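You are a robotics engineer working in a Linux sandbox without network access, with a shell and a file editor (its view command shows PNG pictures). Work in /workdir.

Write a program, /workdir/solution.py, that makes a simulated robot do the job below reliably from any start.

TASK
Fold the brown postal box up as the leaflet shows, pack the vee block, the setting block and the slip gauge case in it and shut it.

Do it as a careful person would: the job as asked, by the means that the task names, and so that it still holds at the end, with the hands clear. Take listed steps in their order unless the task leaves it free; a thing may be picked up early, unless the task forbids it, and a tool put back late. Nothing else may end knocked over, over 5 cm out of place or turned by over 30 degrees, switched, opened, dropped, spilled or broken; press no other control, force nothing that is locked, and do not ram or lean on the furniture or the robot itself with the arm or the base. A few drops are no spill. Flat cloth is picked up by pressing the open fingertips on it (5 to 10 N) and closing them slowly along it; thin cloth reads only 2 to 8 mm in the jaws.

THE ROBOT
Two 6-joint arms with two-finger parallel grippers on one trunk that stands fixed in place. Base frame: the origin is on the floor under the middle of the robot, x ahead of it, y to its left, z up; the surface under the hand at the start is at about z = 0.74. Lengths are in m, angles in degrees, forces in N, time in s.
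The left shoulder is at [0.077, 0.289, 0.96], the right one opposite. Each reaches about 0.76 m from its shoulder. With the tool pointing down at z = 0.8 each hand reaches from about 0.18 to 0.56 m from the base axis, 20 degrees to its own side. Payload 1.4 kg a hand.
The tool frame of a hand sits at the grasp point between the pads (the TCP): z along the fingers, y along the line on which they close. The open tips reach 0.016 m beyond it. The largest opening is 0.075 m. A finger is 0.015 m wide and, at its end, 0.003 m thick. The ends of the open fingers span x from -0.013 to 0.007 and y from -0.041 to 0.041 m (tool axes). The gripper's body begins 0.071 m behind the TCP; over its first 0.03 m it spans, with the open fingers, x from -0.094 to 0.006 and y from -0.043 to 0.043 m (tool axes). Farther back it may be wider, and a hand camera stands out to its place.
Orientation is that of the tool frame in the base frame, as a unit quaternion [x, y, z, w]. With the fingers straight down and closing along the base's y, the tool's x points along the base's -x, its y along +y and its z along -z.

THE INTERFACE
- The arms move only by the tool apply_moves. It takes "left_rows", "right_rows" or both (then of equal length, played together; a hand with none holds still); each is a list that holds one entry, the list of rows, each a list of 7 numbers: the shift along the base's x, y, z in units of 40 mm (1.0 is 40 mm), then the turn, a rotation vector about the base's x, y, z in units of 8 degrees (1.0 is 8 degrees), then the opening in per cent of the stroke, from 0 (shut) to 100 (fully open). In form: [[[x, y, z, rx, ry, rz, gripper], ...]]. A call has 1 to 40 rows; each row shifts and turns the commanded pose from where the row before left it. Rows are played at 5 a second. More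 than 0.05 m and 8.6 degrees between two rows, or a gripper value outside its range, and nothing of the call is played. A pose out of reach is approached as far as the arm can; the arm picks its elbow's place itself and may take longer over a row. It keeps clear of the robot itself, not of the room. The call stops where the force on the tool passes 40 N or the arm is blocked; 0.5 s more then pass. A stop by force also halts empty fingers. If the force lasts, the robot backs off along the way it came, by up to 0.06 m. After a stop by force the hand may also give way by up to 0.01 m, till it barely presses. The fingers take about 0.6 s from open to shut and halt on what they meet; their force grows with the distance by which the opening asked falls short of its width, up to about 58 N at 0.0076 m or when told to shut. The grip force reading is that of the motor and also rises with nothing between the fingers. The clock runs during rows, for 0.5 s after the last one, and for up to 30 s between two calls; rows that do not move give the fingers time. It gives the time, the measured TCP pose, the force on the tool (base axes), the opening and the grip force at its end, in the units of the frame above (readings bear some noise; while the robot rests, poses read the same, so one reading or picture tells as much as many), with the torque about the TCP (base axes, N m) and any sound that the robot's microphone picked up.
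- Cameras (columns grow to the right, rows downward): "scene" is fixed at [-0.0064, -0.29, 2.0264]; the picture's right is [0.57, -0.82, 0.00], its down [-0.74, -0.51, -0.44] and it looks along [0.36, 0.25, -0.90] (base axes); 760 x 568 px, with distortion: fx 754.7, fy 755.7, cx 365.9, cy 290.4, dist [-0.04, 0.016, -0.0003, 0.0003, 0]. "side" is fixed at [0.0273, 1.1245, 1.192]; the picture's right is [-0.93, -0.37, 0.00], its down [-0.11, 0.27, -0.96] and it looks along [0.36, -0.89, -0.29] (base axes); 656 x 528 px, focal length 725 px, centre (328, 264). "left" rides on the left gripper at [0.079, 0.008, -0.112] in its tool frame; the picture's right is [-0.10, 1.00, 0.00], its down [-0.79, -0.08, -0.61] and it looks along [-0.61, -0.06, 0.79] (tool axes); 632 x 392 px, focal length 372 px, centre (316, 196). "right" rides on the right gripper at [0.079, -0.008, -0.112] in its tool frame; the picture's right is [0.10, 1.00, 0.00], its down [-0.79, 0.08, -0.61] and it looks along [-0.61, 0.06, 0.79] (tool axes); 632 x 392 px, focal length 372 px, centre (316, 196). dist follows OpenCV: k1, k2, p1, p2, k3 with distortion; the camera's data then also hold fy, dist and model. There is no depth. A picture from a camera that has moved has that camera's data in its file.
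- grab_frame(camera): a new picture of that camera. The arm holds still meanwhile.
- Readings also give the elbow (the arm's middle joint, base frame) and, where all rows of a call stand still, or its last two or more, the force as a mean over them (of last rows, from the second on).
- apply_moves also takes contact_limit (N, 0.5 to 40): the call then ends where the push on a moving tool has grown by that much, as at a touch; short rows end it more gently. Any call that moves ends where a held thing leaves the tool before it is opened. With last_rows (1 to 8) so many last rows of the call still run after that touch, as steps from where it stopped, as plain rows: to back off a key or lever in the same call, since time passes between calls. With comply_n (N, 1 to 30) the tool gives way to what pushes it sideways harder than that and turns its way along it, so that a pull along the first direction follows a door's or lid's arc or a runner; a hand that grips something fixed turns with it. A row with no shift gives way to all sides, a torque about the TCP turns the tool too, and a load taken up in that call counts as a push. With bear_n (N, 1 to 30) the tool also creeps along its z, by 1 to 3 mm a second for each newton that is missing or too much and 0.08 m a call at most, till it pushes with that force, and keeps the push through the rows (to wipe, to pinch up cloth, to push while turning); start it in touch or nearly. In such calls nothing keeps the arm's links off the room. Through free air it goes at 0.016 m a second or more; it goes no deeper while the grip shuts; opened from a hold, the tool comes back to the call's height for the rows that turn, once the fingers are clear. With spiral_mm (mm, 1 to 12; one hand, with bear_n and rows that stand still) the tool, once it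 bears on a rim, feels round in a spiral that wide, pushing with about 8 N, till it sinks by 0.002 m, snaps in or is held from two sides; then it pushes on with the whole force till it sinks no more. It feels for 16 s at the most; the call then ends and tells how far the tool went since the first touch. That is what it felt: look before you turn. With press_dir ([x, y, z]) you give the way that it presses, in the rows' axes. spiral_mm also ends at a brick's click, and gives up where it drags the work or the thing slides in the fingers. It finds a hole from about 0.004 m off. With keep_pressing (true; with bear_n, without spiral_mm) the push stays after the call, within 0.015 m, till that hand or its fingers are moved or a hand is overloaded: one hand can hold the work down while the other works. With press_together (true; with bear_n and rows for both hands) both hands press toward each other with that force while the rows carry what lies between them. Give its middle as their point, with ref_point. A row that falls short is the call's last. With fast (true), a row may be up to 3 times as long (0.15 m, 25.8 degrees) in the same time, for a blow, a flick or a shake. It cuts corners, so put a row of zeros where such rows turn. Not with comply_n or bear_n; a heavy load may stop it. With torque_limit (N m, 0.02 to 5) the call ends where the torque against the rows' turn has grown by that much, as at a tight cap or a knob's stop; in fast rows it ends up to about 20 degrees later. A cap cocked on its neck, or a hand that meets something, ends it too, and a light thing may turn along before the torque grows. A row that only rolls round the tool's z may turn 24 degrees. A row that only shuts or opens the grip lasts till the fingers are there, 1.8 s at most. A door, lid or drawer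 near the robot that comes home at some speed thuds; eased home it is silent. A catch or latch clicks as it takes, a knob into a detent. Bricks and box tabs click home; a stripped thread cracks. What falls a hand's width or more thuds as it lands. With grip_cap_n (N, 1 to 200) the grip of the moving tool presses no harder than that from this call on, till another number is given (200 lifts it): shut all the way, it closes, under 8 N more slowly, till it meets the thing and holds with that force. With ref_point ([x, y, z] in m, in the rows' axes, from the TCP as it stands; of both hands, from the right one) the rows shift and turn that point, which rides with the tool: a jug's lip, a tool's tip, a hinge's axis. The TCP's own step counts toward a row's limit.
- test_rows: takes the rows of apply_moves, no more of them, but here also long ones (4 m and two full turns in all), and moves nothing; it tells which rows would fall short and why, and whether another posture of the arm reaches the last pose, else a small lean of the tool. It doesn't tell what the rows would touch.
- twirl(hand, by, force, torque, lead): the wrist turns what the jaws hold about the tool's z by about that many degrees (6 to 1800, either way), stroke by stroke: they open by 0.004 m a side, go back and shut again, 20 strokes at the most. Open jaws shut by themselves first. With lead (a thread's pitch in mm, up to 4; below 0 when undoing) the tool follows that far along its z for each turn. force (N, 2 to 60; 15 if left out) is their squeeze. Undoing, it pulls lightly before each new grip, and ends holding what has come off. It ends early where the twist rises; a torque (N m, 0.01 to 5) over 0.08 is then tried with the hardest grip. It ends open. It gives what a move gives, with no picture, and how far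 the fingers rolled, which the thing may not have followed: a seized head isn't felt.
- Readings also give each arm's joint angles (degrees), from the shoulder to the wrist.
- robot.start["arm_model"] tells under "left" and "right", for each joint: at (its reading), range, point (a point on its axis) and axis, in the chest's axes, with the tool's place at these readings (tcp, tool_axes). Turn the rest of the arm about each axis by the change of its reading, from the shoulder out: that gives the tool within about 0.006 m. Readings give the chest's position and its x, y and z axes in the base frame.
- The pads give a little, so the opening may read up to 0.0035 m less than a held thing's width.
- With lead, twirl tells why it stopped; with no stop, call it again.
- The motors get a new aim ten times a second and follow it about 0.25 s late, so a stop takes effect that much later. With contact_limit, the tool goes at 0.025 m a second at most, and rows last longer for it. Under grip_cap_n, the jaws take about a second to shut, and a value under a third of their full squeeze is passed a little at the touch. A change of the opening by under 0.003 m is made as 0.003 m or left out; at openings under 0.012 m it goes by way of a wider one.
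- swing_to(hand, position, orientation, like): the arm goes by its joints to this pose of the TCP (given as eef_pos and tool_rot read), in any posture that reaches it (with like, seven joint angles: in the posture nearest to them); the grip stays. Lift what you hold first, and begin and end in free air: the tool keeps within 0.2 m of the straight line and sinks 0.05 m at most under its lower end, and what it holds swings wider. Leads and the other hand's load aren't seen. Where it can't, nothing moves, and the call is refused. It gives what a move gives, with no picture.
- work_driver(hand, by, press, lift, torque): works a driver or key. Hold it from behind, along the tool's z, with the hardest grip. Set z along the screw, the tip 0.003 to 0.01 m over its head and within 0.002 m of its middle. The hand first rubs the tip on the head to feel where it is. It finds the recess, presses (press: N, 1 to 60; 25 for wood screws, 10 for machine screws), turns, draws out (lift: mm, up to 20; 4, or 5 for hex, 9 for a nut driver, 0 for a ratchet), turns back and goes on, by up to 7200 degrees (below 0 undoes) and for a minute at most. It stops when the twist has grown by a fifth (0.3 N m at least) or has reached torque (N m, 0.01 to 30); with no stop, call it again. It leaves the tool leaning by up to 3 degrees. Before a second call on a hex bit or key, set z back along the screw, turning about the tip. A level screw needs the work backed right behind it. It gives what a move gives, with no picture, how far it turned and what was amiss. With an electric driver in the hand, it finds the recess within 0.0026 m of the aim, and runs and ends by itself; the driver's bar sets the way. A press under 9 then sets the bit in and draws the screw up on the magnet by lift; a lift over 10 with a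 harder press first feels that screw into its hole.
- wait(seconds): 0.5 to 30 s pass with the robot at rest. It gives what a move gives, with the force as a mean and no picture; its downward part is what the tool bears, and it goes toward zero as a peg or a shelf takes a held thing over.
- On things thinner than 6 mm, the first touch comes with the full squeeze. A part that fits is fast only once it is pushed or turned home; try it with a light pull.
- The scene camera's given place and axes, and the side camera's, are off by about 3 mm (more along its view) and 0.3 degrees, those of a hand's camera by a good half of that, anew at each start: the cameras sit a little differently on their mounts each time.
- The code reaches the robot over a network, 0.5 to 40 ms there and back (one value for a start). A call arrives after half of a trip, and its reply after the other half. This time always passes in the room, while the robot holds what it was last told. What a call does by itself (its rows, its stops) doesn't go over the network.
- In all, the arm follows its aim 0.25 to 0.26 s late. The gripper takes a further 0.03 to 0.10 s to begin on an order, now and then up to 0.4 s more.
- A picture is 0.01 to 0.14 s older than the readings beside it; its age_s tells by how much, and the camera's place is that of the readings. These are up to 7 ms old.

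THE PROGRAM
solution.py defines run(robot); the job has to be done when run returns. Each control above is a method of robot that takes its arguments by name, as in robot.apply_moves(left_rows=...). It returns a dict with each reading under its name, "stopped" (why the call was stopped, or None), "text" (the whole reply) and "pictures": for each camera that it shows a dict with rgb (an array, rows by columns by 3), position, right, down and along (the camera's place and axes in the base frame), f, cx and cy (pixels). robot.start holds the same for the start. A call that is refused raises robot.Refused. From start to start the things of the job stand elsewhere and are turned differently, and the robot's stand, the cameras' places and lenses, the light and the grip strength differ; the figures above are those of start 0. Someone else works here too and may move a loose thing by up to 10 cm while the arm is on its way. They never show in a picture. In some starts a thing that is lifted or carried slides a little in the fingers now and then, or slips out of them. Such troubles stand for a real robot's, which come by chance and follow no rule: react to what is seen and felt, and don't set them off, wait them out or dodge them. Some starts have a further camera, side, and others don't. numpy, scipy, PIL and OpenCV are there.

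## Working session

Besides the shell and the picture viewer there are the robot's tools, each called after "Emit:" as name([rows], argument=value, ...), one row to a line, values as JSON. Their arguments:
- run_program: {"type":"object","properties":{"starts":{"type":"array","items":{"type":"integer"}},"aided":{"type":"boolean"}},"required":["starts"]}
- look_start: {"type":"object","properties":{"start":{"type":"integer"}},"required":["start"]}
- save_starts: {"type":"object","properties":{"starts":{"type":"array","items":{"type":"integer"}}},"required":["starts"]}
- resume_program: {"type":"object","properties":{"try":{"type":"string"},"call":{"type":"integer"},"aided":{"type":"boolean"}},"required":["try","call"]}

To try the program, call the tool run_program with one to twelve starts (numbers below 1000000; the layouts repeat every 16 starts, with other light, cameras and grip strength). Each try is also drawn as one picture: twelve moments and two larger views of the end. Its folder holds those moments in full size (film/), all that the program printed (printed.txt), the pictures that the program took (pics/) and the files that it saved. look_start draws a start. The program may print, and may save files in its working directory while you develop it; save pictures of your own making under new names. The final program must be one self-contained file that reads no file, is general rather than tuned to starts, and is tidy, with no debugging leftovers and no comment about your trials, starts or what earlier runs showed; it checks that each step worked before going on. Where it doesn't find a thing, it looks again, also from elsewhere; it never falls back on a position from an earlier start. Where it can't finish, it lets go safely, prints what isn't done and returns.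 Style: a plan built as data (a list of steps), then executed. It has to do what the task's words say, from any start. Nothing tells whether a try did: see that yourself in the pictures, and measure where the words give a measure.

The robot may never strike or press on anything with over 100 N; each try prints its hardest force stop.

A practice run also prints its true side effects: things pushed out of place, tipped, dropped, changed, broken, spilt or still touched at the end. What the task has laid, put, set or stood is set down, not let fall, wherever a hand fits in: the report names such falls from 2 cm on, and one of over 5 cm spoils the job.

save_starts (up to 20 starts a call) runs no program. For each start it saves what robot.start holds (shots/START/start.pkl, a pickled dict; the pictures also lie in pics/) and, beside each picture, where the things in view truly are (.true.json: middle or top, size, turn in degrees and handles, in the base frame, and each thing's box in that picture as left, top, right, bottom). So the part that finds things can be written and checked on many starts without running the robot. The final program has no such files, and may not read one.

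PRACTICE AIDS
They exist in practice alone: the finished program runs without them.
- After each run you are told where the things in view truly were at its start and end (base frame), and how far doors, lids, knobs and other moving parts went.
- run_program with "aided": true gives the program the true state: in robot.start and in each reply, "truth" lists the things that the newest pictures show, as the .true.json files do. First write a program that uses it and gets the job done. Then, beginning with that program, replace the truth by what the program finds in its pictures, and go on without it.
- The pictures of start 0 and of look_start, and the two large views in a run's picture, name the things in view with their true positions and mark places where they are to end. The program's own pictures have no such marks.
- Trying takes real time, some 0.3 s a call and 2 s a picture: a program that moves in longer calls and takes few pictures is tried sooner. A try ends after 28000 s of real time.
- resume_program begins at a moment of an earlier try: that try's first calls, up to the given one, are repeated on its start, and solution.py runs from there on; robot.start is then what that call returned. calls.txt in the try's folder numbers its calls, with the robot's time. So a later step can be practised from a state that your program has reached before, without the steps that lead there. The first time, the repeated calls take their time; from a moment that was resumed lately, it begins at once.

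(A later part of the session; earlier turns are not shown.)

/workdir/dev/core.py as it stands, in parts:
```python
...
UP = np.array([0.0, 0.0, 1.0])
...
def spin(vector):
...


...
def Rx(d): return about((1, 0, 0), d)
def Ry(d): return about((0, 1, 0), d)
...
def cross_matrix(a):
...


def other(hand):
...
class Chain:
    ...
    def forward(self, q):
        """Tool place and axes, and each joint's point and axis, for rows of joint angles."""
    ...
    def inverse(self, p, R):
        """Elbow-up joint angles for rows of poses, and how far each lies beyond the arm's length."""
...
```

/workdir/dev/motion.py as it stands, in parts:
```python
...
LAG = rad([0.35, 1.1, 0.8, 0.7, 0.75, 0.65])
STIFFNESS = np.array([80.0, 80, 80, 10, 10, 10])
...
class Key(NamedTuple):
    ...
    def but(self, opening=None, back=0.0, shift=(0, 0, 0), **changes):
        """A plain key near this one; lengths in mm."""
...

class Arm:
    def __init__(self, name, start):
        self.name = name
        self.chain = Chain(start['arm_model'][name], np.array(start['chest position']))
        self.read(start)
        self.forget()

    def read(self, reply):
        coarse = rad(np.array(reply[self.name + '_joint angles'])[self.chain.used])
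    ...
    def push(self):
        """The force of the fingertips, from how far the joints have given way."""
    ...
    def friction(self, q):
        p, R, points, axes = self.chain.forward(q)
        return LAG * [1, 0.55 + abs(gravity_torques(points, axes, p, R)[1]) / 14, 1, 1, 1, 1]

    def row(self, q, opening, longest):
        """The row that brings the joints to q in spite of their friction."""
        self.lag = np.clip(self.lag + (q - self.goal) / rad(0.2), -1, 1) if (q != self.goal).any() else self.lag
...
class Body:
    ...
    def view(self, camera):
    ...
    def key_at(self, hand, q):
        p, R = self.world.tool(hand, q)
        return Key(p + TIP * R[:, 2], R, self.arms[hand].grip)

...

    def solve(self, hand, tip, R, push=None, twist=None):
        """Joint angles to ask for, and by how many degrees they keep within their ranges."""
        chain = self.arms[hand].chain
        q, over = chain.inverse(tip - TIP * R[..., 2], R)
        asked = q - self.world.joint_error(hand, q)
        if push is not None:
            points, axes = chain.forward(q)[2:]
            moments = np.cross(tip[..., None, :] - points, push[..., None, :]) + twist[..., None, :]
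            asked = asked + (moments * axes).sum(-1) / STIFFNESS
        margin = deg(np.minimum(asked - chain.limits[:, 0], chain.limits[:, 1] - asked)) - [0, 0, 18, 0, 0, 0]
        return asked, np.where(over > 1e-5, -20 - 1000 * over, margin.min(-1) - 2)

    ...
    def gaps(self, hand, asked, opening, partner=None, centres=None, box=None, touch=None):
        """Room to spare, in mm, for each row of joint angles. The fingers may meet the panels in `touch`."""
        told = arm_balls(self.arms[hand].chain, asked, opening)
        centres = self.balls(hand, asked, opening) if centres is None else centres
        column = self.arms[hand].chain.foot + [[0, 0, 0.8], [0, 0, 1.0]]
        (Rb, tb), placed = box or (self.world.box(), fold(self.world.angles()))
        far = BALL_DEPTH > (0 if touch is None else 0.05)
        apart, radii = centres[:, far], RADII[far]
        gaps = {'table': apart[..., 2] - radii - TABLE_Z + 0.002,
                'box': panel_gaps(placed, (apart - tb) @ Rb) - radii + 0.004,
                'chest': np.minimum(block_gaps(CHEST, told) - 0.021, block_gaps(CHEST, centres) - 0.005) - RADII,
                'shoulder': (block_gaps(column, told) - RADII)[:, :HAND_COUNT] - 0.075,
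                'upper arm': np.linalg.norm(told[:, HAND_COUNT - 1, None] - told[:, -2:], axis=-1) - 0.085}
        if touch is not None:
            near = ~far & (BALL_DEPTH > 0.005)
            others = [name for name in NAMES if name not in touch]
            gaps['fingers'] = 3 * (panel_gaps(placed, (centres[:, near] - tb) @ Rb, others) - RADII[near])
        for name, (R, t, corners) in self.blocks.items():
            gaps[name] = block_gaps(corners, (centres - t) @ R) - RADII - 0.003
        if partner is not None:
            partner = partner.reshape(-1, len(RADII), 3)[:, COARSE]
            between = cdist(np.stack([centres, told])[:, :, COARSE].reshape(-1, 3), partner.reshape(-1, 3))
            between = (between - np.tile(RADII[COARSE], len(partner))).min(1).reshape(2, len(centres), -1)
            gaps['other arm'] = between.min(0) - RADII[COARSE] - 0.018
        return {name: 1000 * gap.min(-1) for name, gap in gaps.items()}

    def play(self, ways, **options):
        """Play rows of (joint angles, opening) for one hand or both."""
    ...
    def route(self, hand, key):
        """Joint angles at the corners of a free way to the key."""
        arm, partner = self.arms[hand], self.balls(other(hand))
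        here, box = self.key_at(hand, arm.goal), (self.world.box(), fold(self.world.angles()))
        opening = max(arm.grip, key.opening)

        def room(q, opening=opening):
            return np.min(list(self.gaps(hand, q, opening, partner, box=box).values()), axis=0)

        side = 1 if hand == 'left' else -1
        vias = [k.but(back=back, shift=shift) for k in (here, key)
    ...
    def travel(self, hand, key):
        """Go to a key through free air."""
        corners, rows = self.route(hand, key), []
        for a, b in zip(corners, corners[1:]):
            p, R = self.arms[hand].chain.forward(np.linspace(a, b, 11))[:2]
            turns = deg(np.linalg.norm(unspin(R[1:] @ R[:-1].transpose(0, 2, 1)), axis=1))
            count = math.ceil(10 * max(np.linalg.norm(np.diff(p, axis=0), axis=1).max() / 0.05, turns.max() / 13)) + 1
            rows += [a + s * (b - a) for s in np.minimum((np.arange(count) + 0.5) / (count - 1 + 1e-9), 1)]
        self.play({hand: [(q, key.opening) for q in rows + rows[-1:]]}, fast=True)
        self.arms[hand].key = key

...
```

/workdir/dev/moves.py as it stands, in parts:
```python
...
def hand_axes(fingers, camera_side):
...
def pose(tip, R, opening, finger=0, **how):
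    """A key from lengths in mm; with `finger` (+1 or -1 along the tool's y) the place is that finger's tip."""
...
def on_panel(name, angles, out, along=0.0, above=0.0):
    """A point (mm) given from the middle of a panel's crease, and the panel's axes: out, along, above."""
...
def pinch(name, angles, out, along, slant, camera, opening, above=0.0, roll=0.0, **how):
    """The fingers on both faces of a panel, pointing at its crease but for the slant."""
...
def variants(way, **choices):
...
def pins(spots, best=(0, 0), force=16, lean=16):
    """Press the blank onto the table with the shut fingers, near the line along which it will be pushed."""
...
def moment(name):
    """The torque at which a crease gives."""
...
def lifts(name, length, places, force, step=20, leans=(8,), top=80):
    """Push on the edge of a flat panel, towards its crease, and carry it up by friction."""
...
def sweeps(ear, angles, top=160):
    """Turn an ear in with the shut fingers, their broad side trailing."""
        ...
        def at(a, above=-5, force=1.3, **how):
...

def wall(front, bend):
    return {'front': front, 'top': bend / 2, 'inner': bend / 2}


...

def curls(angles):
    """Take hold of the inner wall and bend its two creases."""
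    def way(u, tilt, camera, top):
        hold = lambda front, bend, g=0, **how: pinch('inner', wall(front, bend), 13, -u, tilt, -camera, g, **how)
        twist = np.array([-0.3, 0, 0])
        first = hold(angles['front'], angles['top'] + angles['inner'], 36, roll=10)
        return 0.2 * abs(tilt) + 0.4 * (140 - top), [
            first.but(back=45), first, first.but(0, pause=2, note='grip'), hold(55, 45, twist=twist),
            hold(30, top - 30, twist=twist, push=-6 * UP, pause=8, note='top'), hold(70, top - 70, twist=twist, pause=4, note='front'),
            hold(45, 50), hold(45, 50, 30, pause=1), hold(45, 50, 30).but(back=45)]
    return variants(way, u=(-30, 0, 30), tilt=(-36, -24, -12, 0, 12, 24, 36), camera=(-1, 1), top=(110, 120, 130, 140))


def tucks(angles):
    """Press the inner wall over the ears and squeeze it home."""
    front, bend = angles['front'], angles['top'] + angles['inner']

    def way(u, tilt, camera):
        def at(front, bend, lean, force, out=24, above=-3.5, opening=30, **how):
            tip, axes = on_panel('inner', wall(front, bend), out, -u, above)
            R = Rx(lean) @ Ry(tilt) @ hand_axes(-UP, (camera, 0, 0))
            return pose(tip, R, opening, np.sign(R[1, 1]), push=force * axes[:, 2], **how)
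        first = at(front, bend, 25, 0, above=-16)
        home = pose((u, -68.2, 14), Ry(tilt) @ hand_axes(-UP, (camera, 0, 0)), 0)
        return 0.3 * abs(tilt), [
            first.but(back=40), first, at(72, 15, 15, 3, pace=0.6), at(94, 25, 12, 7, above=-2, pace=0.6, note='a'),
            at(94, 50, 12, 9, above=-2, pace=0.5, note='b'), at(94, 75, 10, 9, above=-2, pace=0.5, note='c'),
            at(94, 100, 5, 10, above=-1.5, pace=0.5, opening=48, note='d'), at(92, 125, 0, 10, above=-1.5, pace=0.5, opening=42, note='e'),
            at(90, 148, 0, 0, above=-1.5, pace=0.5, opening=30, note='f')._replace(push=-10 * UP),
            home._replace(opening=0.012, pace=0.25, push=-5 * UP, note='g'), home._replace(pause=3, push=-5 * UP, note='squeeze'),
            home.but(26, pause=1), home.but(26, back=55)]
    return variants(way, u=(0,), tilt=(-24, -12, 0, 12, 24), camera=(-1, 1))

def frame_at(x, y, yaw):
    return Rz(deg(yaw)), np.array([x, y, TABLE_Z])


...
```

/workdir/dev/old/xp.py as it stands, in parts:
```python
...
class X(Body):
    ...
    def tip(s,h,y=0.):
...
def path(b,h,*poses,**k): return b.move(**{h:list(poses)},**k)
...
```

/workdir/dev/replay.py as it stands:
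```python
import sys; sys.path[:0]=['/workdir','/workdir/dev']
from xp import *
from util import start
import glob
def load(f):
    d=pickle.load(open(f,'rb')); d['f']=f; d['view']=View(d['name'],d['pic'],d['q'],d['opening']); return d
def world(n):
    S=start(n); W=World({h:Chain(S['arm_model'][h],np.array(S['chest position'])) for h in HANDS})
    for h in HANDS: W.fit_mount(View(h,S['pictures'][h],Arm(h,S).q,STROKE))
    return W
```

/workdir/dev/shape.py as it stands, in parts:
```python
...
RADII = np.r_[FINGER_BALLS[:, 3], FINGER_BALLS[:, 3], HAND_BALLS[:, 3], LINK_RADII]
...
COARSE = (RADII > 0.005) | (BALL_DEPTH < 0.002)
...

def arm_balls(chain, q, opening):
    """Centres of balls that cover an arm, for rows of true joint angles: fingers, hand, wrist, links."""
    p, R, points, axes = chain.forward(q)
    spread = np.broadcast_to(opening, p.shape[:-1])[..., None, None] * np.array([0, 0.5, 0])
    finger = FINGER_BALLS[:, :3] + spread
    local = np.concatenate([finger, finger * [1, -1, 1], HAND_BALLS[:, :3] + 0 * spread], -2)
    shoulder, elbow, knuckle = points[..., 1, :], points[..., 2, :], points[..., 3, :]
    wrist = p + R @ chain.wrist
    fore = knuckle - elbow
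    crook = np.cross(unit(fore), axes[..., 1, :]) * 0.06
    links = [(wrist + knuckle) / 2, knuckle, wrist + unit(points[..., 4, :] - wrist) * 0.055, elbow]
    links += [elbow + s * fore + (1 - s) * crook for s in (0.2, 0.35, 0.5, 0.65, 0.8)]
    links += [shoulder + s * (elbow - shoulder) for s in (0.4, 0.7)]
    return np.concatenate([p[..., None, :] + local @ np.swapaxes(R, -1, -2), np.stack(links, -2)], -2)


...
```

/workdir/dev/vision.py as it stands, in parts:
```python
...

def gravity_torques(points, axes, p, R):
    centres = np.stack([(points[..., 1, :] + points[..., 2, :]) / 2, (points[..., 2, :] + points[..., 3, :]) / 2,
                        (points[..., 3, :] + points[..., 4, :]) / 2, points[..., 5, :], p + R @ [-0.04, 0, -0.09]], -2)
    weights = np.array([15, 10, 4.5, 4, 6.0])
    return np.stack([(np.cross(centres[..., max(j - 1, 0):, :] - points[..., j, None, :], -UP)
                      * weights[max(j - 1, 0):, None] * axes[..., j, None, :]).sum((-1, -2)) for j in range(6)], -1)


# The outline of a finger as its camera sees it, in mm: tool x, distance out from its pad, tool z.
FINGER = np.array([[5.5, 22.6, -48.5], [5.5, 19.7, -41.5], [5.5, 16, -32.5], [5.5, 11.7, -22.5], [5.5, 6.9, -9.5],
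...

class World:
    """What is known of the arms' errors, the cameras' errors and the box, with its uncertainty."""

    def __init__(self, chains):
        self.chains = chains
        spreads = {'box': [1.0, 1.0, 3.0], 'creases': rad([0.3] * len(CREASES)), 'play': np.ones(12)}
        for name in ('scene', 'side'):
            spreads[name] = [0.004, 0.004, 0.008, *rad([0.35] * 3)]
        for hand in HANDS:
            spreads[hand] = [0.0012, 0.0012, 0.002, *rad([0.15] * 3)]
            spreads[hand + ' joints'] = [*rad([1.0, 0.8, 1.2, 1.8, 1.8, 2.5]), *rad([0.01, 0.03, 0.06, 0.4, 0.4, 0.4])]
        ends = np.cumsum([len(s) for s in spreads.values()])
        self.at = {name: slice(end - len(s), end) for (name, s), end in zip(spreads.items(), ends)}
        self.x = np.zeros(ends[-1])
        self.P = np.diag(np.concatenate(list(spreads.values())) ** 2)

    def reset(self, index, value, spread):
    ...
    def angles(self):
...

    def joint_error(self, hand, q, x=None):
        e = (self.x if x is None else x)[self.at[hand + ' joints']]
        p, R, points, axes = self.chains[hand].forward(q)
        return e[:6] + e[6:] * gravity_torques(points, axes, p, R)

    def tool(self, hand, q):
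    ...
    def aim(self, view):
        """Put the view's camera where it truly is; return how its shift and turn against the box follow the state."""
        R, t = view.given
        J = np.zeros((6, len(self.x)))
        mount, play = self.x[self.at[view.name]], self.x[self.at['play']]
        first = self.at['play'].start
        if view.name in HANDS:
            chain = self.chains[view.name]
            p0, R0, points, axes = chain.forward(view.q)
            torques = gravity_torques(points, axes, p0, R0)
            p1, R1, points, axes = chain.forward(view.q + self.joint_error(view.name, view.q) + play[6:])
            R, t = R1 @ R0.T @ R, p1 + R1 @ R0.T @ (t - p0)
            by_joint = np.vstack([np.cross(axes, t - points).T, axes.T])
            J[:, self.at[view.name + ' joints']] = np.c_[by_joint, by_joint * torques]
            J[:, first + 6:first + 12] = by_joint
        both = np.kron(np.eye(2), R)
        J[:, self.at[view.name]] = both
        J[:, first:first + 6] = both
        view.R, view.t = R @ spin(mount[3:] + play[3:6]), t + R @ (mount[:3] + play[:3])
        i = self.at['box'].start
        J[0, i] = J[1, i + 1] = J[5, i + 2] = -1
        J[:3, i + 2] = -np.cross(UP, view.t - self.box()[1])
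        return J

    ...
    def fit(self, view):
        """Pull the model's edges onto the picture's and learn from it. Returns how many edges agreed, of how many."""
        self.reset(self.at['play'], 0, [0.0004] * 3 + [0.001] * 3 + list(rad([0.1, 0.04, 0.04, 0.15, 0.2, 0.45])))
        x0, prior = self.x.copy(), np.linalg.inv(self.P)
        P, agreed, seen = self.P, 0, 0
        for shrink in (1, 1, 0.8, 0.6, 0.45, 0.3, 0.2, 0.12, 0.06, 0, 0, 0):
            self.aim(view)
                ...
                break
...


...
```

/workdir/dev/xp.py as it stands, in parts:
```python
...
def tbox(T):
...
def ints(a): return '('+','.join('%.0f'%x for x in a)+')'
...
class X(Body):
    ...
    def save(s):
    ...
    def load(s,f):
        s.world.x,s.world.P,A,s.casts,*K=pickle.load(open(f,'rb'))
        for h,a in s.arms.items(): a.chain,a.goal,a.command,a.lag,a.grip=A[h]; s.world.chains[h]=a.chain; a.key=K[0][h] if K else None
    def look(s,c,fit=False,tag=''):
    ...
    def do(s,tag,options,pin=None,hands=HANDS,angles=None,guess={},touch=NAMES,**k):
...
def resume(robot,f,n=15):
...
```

```bash
cd /workdir
python3 - <<'E'
s=open('dev/vision.py').read()
s=s.replace("'play': np.ones(12)}","'play': np.ones(6)}")
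s=s.replace("""            spreads[hand + ' joints'] = [*rad([1.0, 0.8, 1.2, 1.8, 1.8, 2.5]), *rad([0.01, 0.03, 0.06, 0.4, 0.4, 0.4])]
""","""            spreads[hand + ' joints'] = rad([1.0, 0.8, 1.2, 2.5, 2.0, 2.5])
            spreads[hand + ' slack'] = SLACK
            spreads[hand + ' foot'] = [0.008, 0.008, 0.003, 0.008, 0.008, 0.001]
""")
a=s.index("    def joint_error("); b=s.index("        both = np.kron")
s=s[:a]+'''    def joint_error(self, hand):
        return self.x[self.at[hand + ' joints']] + self.x[self.at[hand + ' slack']]

    def foot(self, hand):
        """The turn and shift by which a whole arm stands off its place."""
        error, shoulder = self.x[self.at[hand + ' foot']], self.chains[hand].points[1]
        return spin(error[3:]), shoulder + error[:3] - spin(error[3:]) @ shoulder

    def arm(self, hand, q):
        """Where the tool and the joints truly are at these readings."""
        p, R, points, axes = self.chains[hand].forward(q + self.joint_error(hand))
        turn, shift = self.foot(hand)
        return p @ turn.T + shift, turn @ R, points @ turn.T + shift, axes @ turn.T

    def aim(self, view):
        """Put the view's camera where it truly is; return how its shift and turn against the box follow the state."""
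        R, t = view.given
        J = np.zeros((6, len(self.x)))
        mount = self.x[self.at[view.name]] + self.x[self.at['play']]
        if view.name in HANDS:
            p0, R0 = self.chains[view.name].forward(view.q)[:2]
            p1, R1, points, axes = self.arm(view.name, view.q)
            R, t = R1 @ R0.T @ R, p1 + R1 @ R0.T @ (t - p0)
            J[:, self.at[view.name + ' joints']] = np.vstack([np.cross(axes, t - points).T, axes.T])
            J[:, self.at[view.name + ' slack']] = J[:, self.at[view.name + ' joints']]
            J[:, self.at[view.name + ' foot']] = np.block([[np.eye(3), -cross_matrix(t - points[1])], [0 * R, np.eye(3)]])
'''+s[b:]
s=s.replace("""        both = np.kron(np.eye(2), R)
        J[:, self.at[view.name]] = both
        J[:, first:first + 6] = both
        view.R, view.t = R @ spin(mount[3:] + play[3:6]), t + R @ (mount[:3] + play[:3])
""","""        J[:, self.at[view.name]] = J[:, self.at['play']] = np.kron(np.eye(2), R)
        view.R, view.t = R @ spin(mount[3:]), t + R @ mount[:3]
""")
s=s.replace("[0.0004] * 3 + [0.001] * 3 + list(rad([0.1, 0.04, 0.04, 0.15, 0.2, 0.45])))","[0.0006] * 3 + [0.003] * 3)")
s=s.replace("\n\nclass World:","\nSLACK = rad([0.1, 0.1, 0.12, 0.25, 0.25, 0.4])\n\n\nclass World:")
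a=s.index("def gravity_torques"); b=s.index("# The outline of a finger"); G=s[a:b]; s=s[:a]+s[b:]
open('dev/vision.py','w').write(s)

s=open('dev/shape.py').read()
s=s.replace('''def arm_balls(chain, q, opening):
    """Centres of balls that cover an arm, for rows of true joint angles: fingers, hand, wrist, links."""
    p, R, points, axes = chain.forward(q)
''','''def arm_balls(chain, posture, opening):
    """Centres of balls that cover an arm, for rows of postures: fingers, hand, wrist, links."""
    p, R, points, axes = posture
''')
open('dev/shape.py','w').write(s)

s=open('dev/motion.py').read()
s=s.replace("""        p, R, points, axes = self.chain.forward(q)
        return LAG * [1, 0.55 + abs(gravity_torques(points, axes, p, R)[1]) / 14, 1, 1, 1, 1]
""","""        p, R, points, axes = self.chain.forward(q)
        masses = np.vstack([points[2:], p + R @ [-0.04, 0, -0.09]]) - points[1]
        load = [12.5, 7.25, 2.25, 4, 6] @ np.cross(masses, UP) @ axes[1]
        return LAG * [1, 0.55 + abs(load) / 14, 1, 1, 1, 1]
""")
s=s.replace("p, R = self.world.tool(hand, q)","p, R = self.world.arm(hand, q)[:2]")
a=s.index("    def solve("); b=s.index("        column = ")
s=s[:a]+'''    def readings(self, hand, tip, R):
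        """The joint readings at true poses, and how far each lies beyond the arm's length."""
        turn, shift = self.world.foot(hand)
        q, over = self.arms[hand].chain.inverse((tip - TIP * R[..., 2] - shift) @ turn, turn.T @ R)
        return q - self.world.joint_error(hand), over

    def solve(self, hand, tip, R, push=None, twist=None):
        """Joint angles to ask for, and by how many degrees they keep within their ranges."""
        chain = self.arms[hand].chain
        asked, over = self.readings(hand, tip, R)
        if push is not None:
            points, axes = self.world.arm(hand, asked)[2:]
            moments = np.cross(tip[..., None, :] - points, push[..., None, :]) + twist[..., None, :]
            asked = asked + (moments * axes).sum(-1) / STIFFNESS
        margin = deg(np.minimum(asked - chain.limits[:, 0], chain.limits[:, 1] - asked)) - [0, 0, 18, 0, 0, 0]
        return asked, np.where(over > 1e-5, -20 - 1000 * over, margin.min(-1) - 2)

    def joints(self, hand, keys):
        return self.solve(hand, *columns(keys, 'tip', 'R', 'push', 'twist'))

    def balls(self, hand, q=None, opening=None):
        arm = self.arms[hand]
        q, opening = (arm.q, arm.opening) if q is None else (q, opening)
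        return arm_balls(arm.chain, self.world.arm(hand, q), opening)

    def told_balls(self, hand, q, opening):
        """The arm as the robot's own guard against collisions sees it."""
        chain = self.arms[hand].chain
        return arm_balls(chain, chain.forward(q), opening)

    def sweep(self, hand, keys):
        """The balls of an arm at all these keys."""
        return self.balls(hand, self.readings(hand, *columns(keys, 'tip', 'R'))[0], *columns(keys, 'opening'))

    def claim(self, hand, keys=None):
        """The room that an arm takes, now or at these keys."""
        if keys is None:
            return np.stack([self.balls(hand), self.told_balls(hand, self.arms[hand].goal, self.arms[hand].grip)])
        return np.concatenate([self.sweep(hand, keys), self.told_balls(hand, self.joints(hand, keys)[0], *columns(keys, 'opening'))])

    def gaps(self, hand, asked, opening, partner=None, centres=None, box=None, touch=None):
        """Room to spare, in mm, for each row of joint angles. The fingers may meet the panels in `touch`."""
        told = self.told_balls(hand, asked, opening)
        centres = self.balls(hand, asked, opening) if centres is None else centres
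'''+s[b:]
s=s.replace("arm, partner = self.arms[hand], self.balls(other(hand))","arm, partner = self.arms[hand], self.claim(other(hand))")
s=s.replace("""            partner = partner.reshape(-1, len(RADII), 3)[:, COARSE]
            between = cdist(np.stack([centres, told])[:, :, COARSE].reshape(-1, 3), partner.reshape(-1, 3))
            between = (between - np.tile(RADII[COARSE], len(partner))).min(1).reshape(2, len(centres), -1)
            gaps['other arm'] = between.min(0) - RADII[COARSE] - 0.018""","""            for name, mine, theirs, spare in zip(('other arm', 'guard'), (centres, told), np.split(partner, 2), (0.008, 0.018)):
                between = cdist(mine[:, COARSE].reshape(-1, 3), theirs[:, COARSE].reshape(-1, 3))
                between = (between - np.tile(RADII[COARSE], len(theirs))).min(1).reshape(len(mine), -1)
                gaps[name] = between - RADII[COARSE] - spare""")
s=s.replace("""class Arm:""","""def columns(keys, *fields):
    return [np.array([getattr(key, field) for key in keys]) for field in fields]


class Arm:""")
s=s.replace("""        corners, rows = self.route(hand, key), []
""","""        self.world.reset(self.world.at[hand + ' slack'], 0, SLACK)
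        corners, rows = self.route(hand, key), []
""")
open('dev/motion.py','w').write(s)

s=open('dev/xp.py').read()
s=s.replace("""        s.world.x,s.world.P,A,s.casts,*K=pickle.load(open(f,'rb'))
""","""        x,P,A,s.casts,*K=pickle.load(open(f,'rb'))
        if len(x)!=len(s.world.x):
            s.world.x,s.world.P=pickle.load(open('/workdir/dev/cal15.pk','rb')); s.world.reset(slice(0,17),x[:17],np.sqrt(np.diag(P))[:17]); K=[]
        else: s.world.x,s.world.P=x,P
""")
open('dev/xp.py','w').write(s)
E
cat > /tmp/a.py <<'E'
import sys; sys.path.insert(0,"/workdir/dev")
from replay import *
D=[load(f) for f in sorted(glob.glob('runs/014_start15/v*.pk'))[:7]+sorted(glob.glob('runs/038_start15/v*.pk'))+sorted(glob.glob('runs/039_start15/v*.pk'))]
W=world(15); last=None; out=[]
for d in D:
    b=tbox(d['truth'] or []); v=d['view']
    if b and (b['centre'][:2],b['yaw'])!=last: last=(b['centre'][:2],b['yaw']); W.reset(W.at['box'],[*b['centre'][:2],rad(b['yaw'])],[.001,.001,rad(.5)])
    W.x[3:17]=d['x'][3:17]
    if v.name in HANDS: W.reset(W.at[v.name+' slack'],0,SLACK); a=W.arm(v.name,v.q)[0]
    n=W.fit(v)
    out.append('%s%d/%d%s'%(v.name[0],*n,ints(1000*(W.arm(v.name,v.q)[0]-a)) if v.name in HANDS else ''))
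print(*out)
for h in HANDS: print(h,deg(W.x[W.at[h+' joints']]),W.x[W.at[h+' foot']]*1000,W.x[W.at[h]]*1000); W.reset(W.at[h+' slack'],0,SLACK)
print(W.x[W.at['scene']]*1000)
pickle.dump((W.x,W.P),open('dev/cal15.pk','wb'))
E
python3 /tmp/a.py
```

```text
r171/237(-1,6,-2) r152/269(2,-1,1) r167/261(-0,-0,1) l97/156(-5,-9,3) l179/244(-1,2,-1) l94/190(1,1,-0) s246/331 l158/281(0,2,-1) r97/222(0,-1,-0) l101/126(1,1,-0) r84/204(1,-3,1) r61/179(0,0,-0) l105/271(2,-1,-0) l95/121(-1,-2,-1) r79/198(1,-1,0) r101/226(-0,0,-0) l104/291(1,-1,-0) l95/268(1,0,0) r87/231(-0,0,-0) s236/330 l96/244(1,1,1) l146/224(-0,-1,-1) l59/281(2,1,1) l136/206(-1,1,-1) l139/278(-0,-0,-0) l124/248(-0,-0,-0) l147/244(-0,1,0) l107/261(0,-0,0) l75/199(1,-1,1) l128/208(-0,-1,-0) l123/253(-0,1,-0) l117/222(0,1,0) l188/301(-1,-0,-0) l131/250(1,-1,0) l103/186(0,-0,-0) l169/255(-0,-1,0) l115/203(1,-1,-0) l148/247(1,0,0) l147/285(-0,0,0) l50/151(0,-1,-0) l77/216(0,-0,-0) l90/248(0,-1,-0)
left [-0.4  0.3  0.5 -4.  -1.6  1.7] [-15.4   5.3   0.8   1.1  -9.8   0. ] [-0.4  0.2  2.8 -0.9 -0.   0.3]
right [ 0.8  0.9 -0.6 -2.1  0.5 -3.5] [ -8.1  -3.7   2.9 -12.7  -7.2   0.1] [ 1.1  0.3 -2.3 -1.6 -0.   1.2]
[ 2.8  1.5 -3.3 -2.2 -0.7  1. ]
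```

```bash
cd /workdir && sed -i "s/\[0.008, 0.008, 0.003, 0.008, 0.008, 0.001\]/[0.011, 0.011, 0.003, 0.01, 0.01, 0.001]/" dev/vision.py && python3 - <<'E'
s=open('dev/moves.py').read()
a=s.index("def curls("); b=s.index("def frame_at(")
s=s[:a]+'''def curls(angles):
    """Take hold of the inner wall and bend it against the front, which lies down on the table meanwhile."""
    def way(u, tilt, camera, top, steep):
        hold = lambda front, inner, g=0, **how: pinch('inner', wall(front, 0, inner), 15, -u, tilt, -camera, g, **how)
        twist = np.array([-moment('inner'), 0, 0])
        first = hold(angles['front'] - steep / 2, steep * 1.5, 50, above=4)
        return 0.2 * abs(tilt) + 0.3 * (110 - top) + 0.1 * steep, [
            first.but(back=45), first, first.but(0, pause=2, note='grip'), hold(12, 65, twist=twist, push=-3 * UP),
            hold(4, top - 4, twist=twist, push=-4 * UP, pause=5, note='top'), hold(25, 55), hold(25, 55, 40, pause=1), hold(25, 55, 40).but(back=45)]
    return variants(way, u=(-30, 0, 30), tilt=(-36, -24, -12, 0, 12, 24, 36), camera=(-1, 1), top=(95, 110), steep=(10, 25))


def tucks(angles):
    """Raise the front, press the inner wall down over the ears and squeeze it home."""
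    def way(u, tilt, camera, leaning):
        def at(front, top, inner, lean, force, above=-2, **how):
            tip, axes = on_panel('inner', wall(front, top, inner), 24, -u, above)
            R = Rx(lean * leaning) @ Ry(tilt) @ hand_axes(-UP, (camera, 0, 0))
            opening = 40 if top < 10 else tip[1] + 73 + (60 - top) / 8
            push = force * axes[:, 2] if top < 10 else -force * UP
            return pose(tip, R, opening, np.sign(R[1, 1]), push=push, pace=0.5, **how)
        first = at(angles['front'], 0, angles['inner'], 1, 0, above=-18)
        home = pose((u, -68.2, 14), Ry(tilt) @ hand_axes(-UP, (camera, 0, 0)), 0, push=-6 * UP)
        return 0.3 * abs(tilt) + 0.2 * (16 - leaning), [
            first.but(back=40), first, at(40, 0, 62, 1, 1.2), at(60, 0, 72, 1, 2.4), at(76, 0, 82, 1, 3.8, note='a'), at(87, 5, 92, 1, 6.5, note='b'),
            at(88, 20, 95, 1, 7, note='c'), at(88, 40, 95, 0.6, 6, note='d'), at(90, 60, 93, 0.2, 6, note='e'),
            home._replace(opening=0.012, pace=0.25, note='f'), home._replace(pause=3, note='squeeze'), home.but(30, pause=1), home.but(30, back=55)]
    return variants(way, u=(0,), tilt=(-24, -12, 0, 12, 24), camera=(-1, 1), leaning=(8, 16))


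'''+s[b:]
s=s.replace("""def wall(front, bend):
    return {'front': front, 'top': bend / 2, 'inner': bend / 2}""","""def wall(front, top, inner=None):
    return {'front': front, 'top': top, 'inner': inner} if inner is not None else wall(front, top / 2, top / 2)""")
open('dev/moves.py','w').write(s)
E
cat > solution.py <<'E'
import sys; sys.path.insert(0,'/workdir/dev')
from xp import *
def run(robot):
    b=resume(robot,'033_start15/state_389.8.pk'); A=b.world.angles
    for n in ('back ear+',): b.do('sweep',sweeps(n,A()),pins(list(product((-40,0,40),(-40,0,40)))),guess={n:90})
    b.save()
    b.do('curl',curls(A()),guess=wall(15,0,55)); b.save()
    b.do('tuck',tucks(A()),pins(list(product((-40,-20,0,20,40),(15,30,45))),force=14,lean=22),angles=wall(90,180),cap=50,looks=('b','d')); b.look('scene'); b.save()
E
python3 dev/mock.py 15
```

```text
best sweep left merit 110 joints 28
best  pin right merit 101 guard 9
best curl right merit 112 joints 15
best tuck right merit 116 box 25
best  pin left merit 107 fingers 16
mock ok 63.899999999999984 30
```

Emit:
resume_program(try="033_start15", call=164, aided=true)

```text
start 15: the program ran to its end; ended at 468 s after 40 calls; force stops 0; side effects: none; picture: runs/040_start15/film.png
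truly, at the start (base frame, m): brown postal box middle [0.428, 0.008, 0.741], turned -45.0 degrees; vee block middle [0.608, -0.138, 0.752], turned -61.0 degrees; brown postal box inside top [0.429, 0.009, 0.743], turned -45.0 degrees; setting block middle [0.703, -0.279, 0.75], turned 60.0 degrees; slip gauge case middle [0.664, -0.053, 0.751], turned 60.0 degrees; brown postal box left side middle [0.357, 0.08, 0.741], turned to 0.0 degrees (shut 90.0, open 0.0); brown postal box left front ear middle [0.292, 0.015, 0.741], turned to 0.0 degrees (shut 90.0, open 0.0); brown postal box inner wall middle [0.332, -0.087, 0.741], turned to -0.0 degrees (shut 90.0, open 0.0); brown postal box right front ear middle [0.434, -0.128, 0.741], turned to 0.0 degrees (shut 90.0, open 0.0); brown postal box left back ear middle [0.422, 0.143, 0.741], turned to 0.0 degrees (shut 90.0, open 0.0); brown postal box wall top middle [0.348, -0.071, 0.741], turned to -0.0 degrees (shut 90.0, open 0.0); brown postal box front wall middle [0.364, -0.056, 0.741], turned to -0.0 degrees (shut 90.0, open 0.0); brown postal box back wall middle [0.493, 0.072, 0.741], turned to -0.0 degrees (shut 90.0, open 0.0); brown postal box right side middle [0.499, -0.063, 0.741], turned to 0.0 degrees (shut 90.0, open 0.0); brown postal box left lid wing middle [0.491, 0.199, 0.741], turned to 0.0 degrees (shut 90.0, open 0.0); brown postal box lid middle [0.554, 0.132, 0.741], turned to -0.0 degrees (shut 90.0, open 0.0)
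truly, at the end (base frame, m): brown postal box middle [0.396, 0.037, 0.742], turned -31.0 degrees; vee block middle [0.608, -0.138, 0.752], turned -61.0 degrees; brown postal box inside top [0.397, 0.038, 0.743], turned -31.0 degrees; setting block middle [0.703, -0.279, 0.75], turned 60.0 degrees; slip gauge case middle [0.664, -0.053, 0.751], turned 60.0 degrees; brown postal box left back ear middle [0.371, 0.128, 0.767], turned to 96.4 degrees (shut 90.0, open 0.0); brown postal box back wall middle [0.443, 0.115, 0.742], turned to 0.0 degrees (shut 90.0, open 0.0); brown postal box left side middle [0.32, 0.082, 0.759], turned to 67.9 degrees (shut 90.0, open 0.0); brown postal box right back ear middle [0.491, 0.062, 0.767], turned to 86.5 degrees (shut 90.0, open 0.0); brown postal box left front ear middle [0.305, 0.013, 0.768], turned to 93.2 degrees (shut 90.0, open 0.0); brown postal box right side middle [0.473, -0.008, 0.759], turned to 67.6 degrees (shut 90.0, open 0.0); brown postal box inner wall middle [0.35, -0.04, 0.797], turned to 49.1 degrees (shut 90.0, open 0.0); brown postal box front wall middle [0.354, -0.034, 0.758], turned to 57.4 degrees (shut 90.0, open 0.0); brown postal box wall top middle [0.348, -0.044, 0.777], turned to 1.3 degrees (shut 90.0, open 0.0); brown postal box right front ear middle [0.42, -0.055, 0.768], turned to 93.5 degrees (shut 90.0, open 0.0); brown postal box lid middle [0.486, 0.188, 0.742], turned to -0.1 degrees (shut 90.0, open 0.0)
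truly, parts that move: brown postal box left side turns from 90 (shut) to 0 (open) degrees: 0 at the start, 0 to 74.1 on the way, 67.9 at the end; brown postal box left front ear turns from 90 (shut) to 0 (open) degrees: 0 at the start, 0 to 145.2 on the way, 93.2 at the end; brown postal box inner wall turns from 90 (shut) to 0 (open) degrees: -0 at the start, -0 to 94.3 on the way, 49.1 at the end; brown postal box right front ear turns from 90 (shut) to 0 (open) degrees: 0 at the start, 0 to 149 on the way, 93.5 at the end; brown postal box left back ear turns from 90 (shut) to 0 (open) degrees: 0 at the start, 0 to 96.4 on the way, 96.4 at the end; brown postal box wall top turns from 90 (shut) to 0 (open) degrees: -0 at the start, -0 to 12.8 on the way, 1.3 at the end; brown postal box front wall turns from 90 (shut) to 0 (open) degrees: -0 at the start, -0 to 103.6 on the way, 57.4 at the end; brown postal box back wall turns from 90 (shut) to 0 (open) degrees: -0 at the start, -0.4 to -0 on the way, 0 at the end
best sweep left merit 110 joints 28
best  pin right merit 101 guard 9
  fit right 104 183   corr (2,1,1)
 pinned r d(-5,-7,-4) F(0,-0,-16) g0 box(0,1,0)-0 t0 s-=71 s+=72 fe-=93 fe+=94 be-=96 be+=6 fr=49
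  fit left 49 101   corr (-0,-1,-0)
 top l d(4,-1,-1) F(-0,-0,1) g0 box(0,-0,0)-0 t0 s+=68 be+=164
 done box(0,-0,1)-0 t0 be+=87
saved at t 417.2
best curl right merit 112 box 14
  fit right 49 109   corr (-0,-0,-0)
 grip r d(-1,2,-2) F(-1,-2,3) g2 box(1,-1,1)-0 t0 fr=46 tp=13 in=14
 top r d(-0,-3,-4) F(-0,-0,-2) g2 box(3,2,5)-0 t4 fr=11 tp=8 in=94
 done box(-1,-16,1)-0 t0 fr=28 tp=1 in=49
saved at t 431.9
best tuck right merit 116 box 23
best  pin left merit 108 box 15
  fit left 57 125   corr (0,-0,0)
 pinned l d(-5,-3,-0) F(-1,0,-13) g0 box(0,0,0)-0 t0 
  fit right 66 121   corr (-0,-0,0)
 a r d(1,-2,-4) F(-0,1,-2) g40 box(-0,-0,0)+0 t0 fr=78 tp=6 in=76
 b r d(1,-5,-1) F(-1,0,-7) g40 box(-0,-0,0)+0 t0 fe-=96 fe+=107 fr=88 tp=8 in=84
 c r d(1,0,4) F(-1,1,-9) g30 box(-0,-0,0)+0 t0 s-=73 s+=73 fe-=109 fe+=120 fr=96 in=82
 d r d(0,3,12) F(-0,1,-11) g25 box(-0,-0,0)+0 t0 tp=10
 e r d(-0,5,19) F(-1,2,-14) g21 box(-0,-0,0)+0 t0 fe-=110
 f r d(-0,7,28) F(-1,2,-17) g14 box(-0,-0,0)+0 t0 
 squeeze r d(-0,10,28) F(-1,2,-17) g0 box(-0,-0,0)+0 t0 s-=70 s+=71 fe-=145 fe+=149 fr=104 in=70
 done box(-0,-0,1)+0 t0 s-=68 s+=68 fe-=93 fe+=94 fr=57 tp=1 in=49
saved at t 468.1
```

```bash
cd /workdir && ls runs/040_start15/*.png | tr '\n' ' '; grep -n wait runs/040_start15/calls.txt | tail -3; python3 dev/mont.py 2 632 0.8 runs/040_start15/o05right.png runs/040_start15/o08right.png
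```

```text
runs/040_start15/film.png runs/040_start15/o01right.png runs/040_start15/o02left.png runs/040_start15/o03right.png runs/040_start15/o04left.png runs/040_start15/o05right.png runs/040_start15/o06right.png runs/040_start15/o07scene.png runs/040_start15/o08right.png runs/040_start15/o09scene.png runs/040_start15/o10scene.png 176:176 417.2 s wait
182:182 431.9 s wait
204:204 468.1 s wait
```

View /workdir/v/a.png

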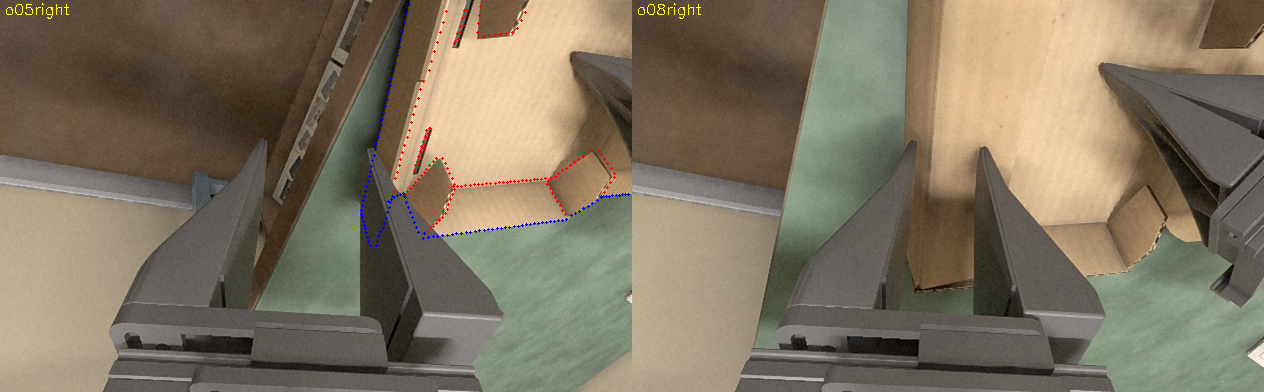

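```bash
cd /workdir && wc -l dev/*.py && cat solution.py
```

```text
  135 dev/core.py
   34 dev/feas.py
   41 dev/ident.py
   14 dev/maps.py
   40 dev/mock.py
  113 dev/model.py
   18 dev/mont.py
  306 dev/motion.py
  197 dev/moves.py
   10 dev/replay.py
   49 dev/shape.py
  272 dev/vision.py
  108 dev/xp.py
 1337 total
import sys; sys.path.insert(0,'/workdir/dev')
from xp import *
def run(robot):
    b=resume(robot,'033_start15/state_389.8.pk'); A=b.world.angles
    for n in ('back ear+',): b.do('sweep',sweeps(n,A()),pins(list(product((-40,0,40),(-40,0,40)))),guess={n:90})
    b.save()
    b.do('curl',curls(A()),guess=wall(15,0,55)); b.save()
    b.do('tuck',tucks(A()),pins(list(product((-40,-20,0,20,40),(15,30,45))),force=14,lean=22),angles=wall(90,180),cap=50,looks=('b','d')); b.look('scene'); b.save()
```

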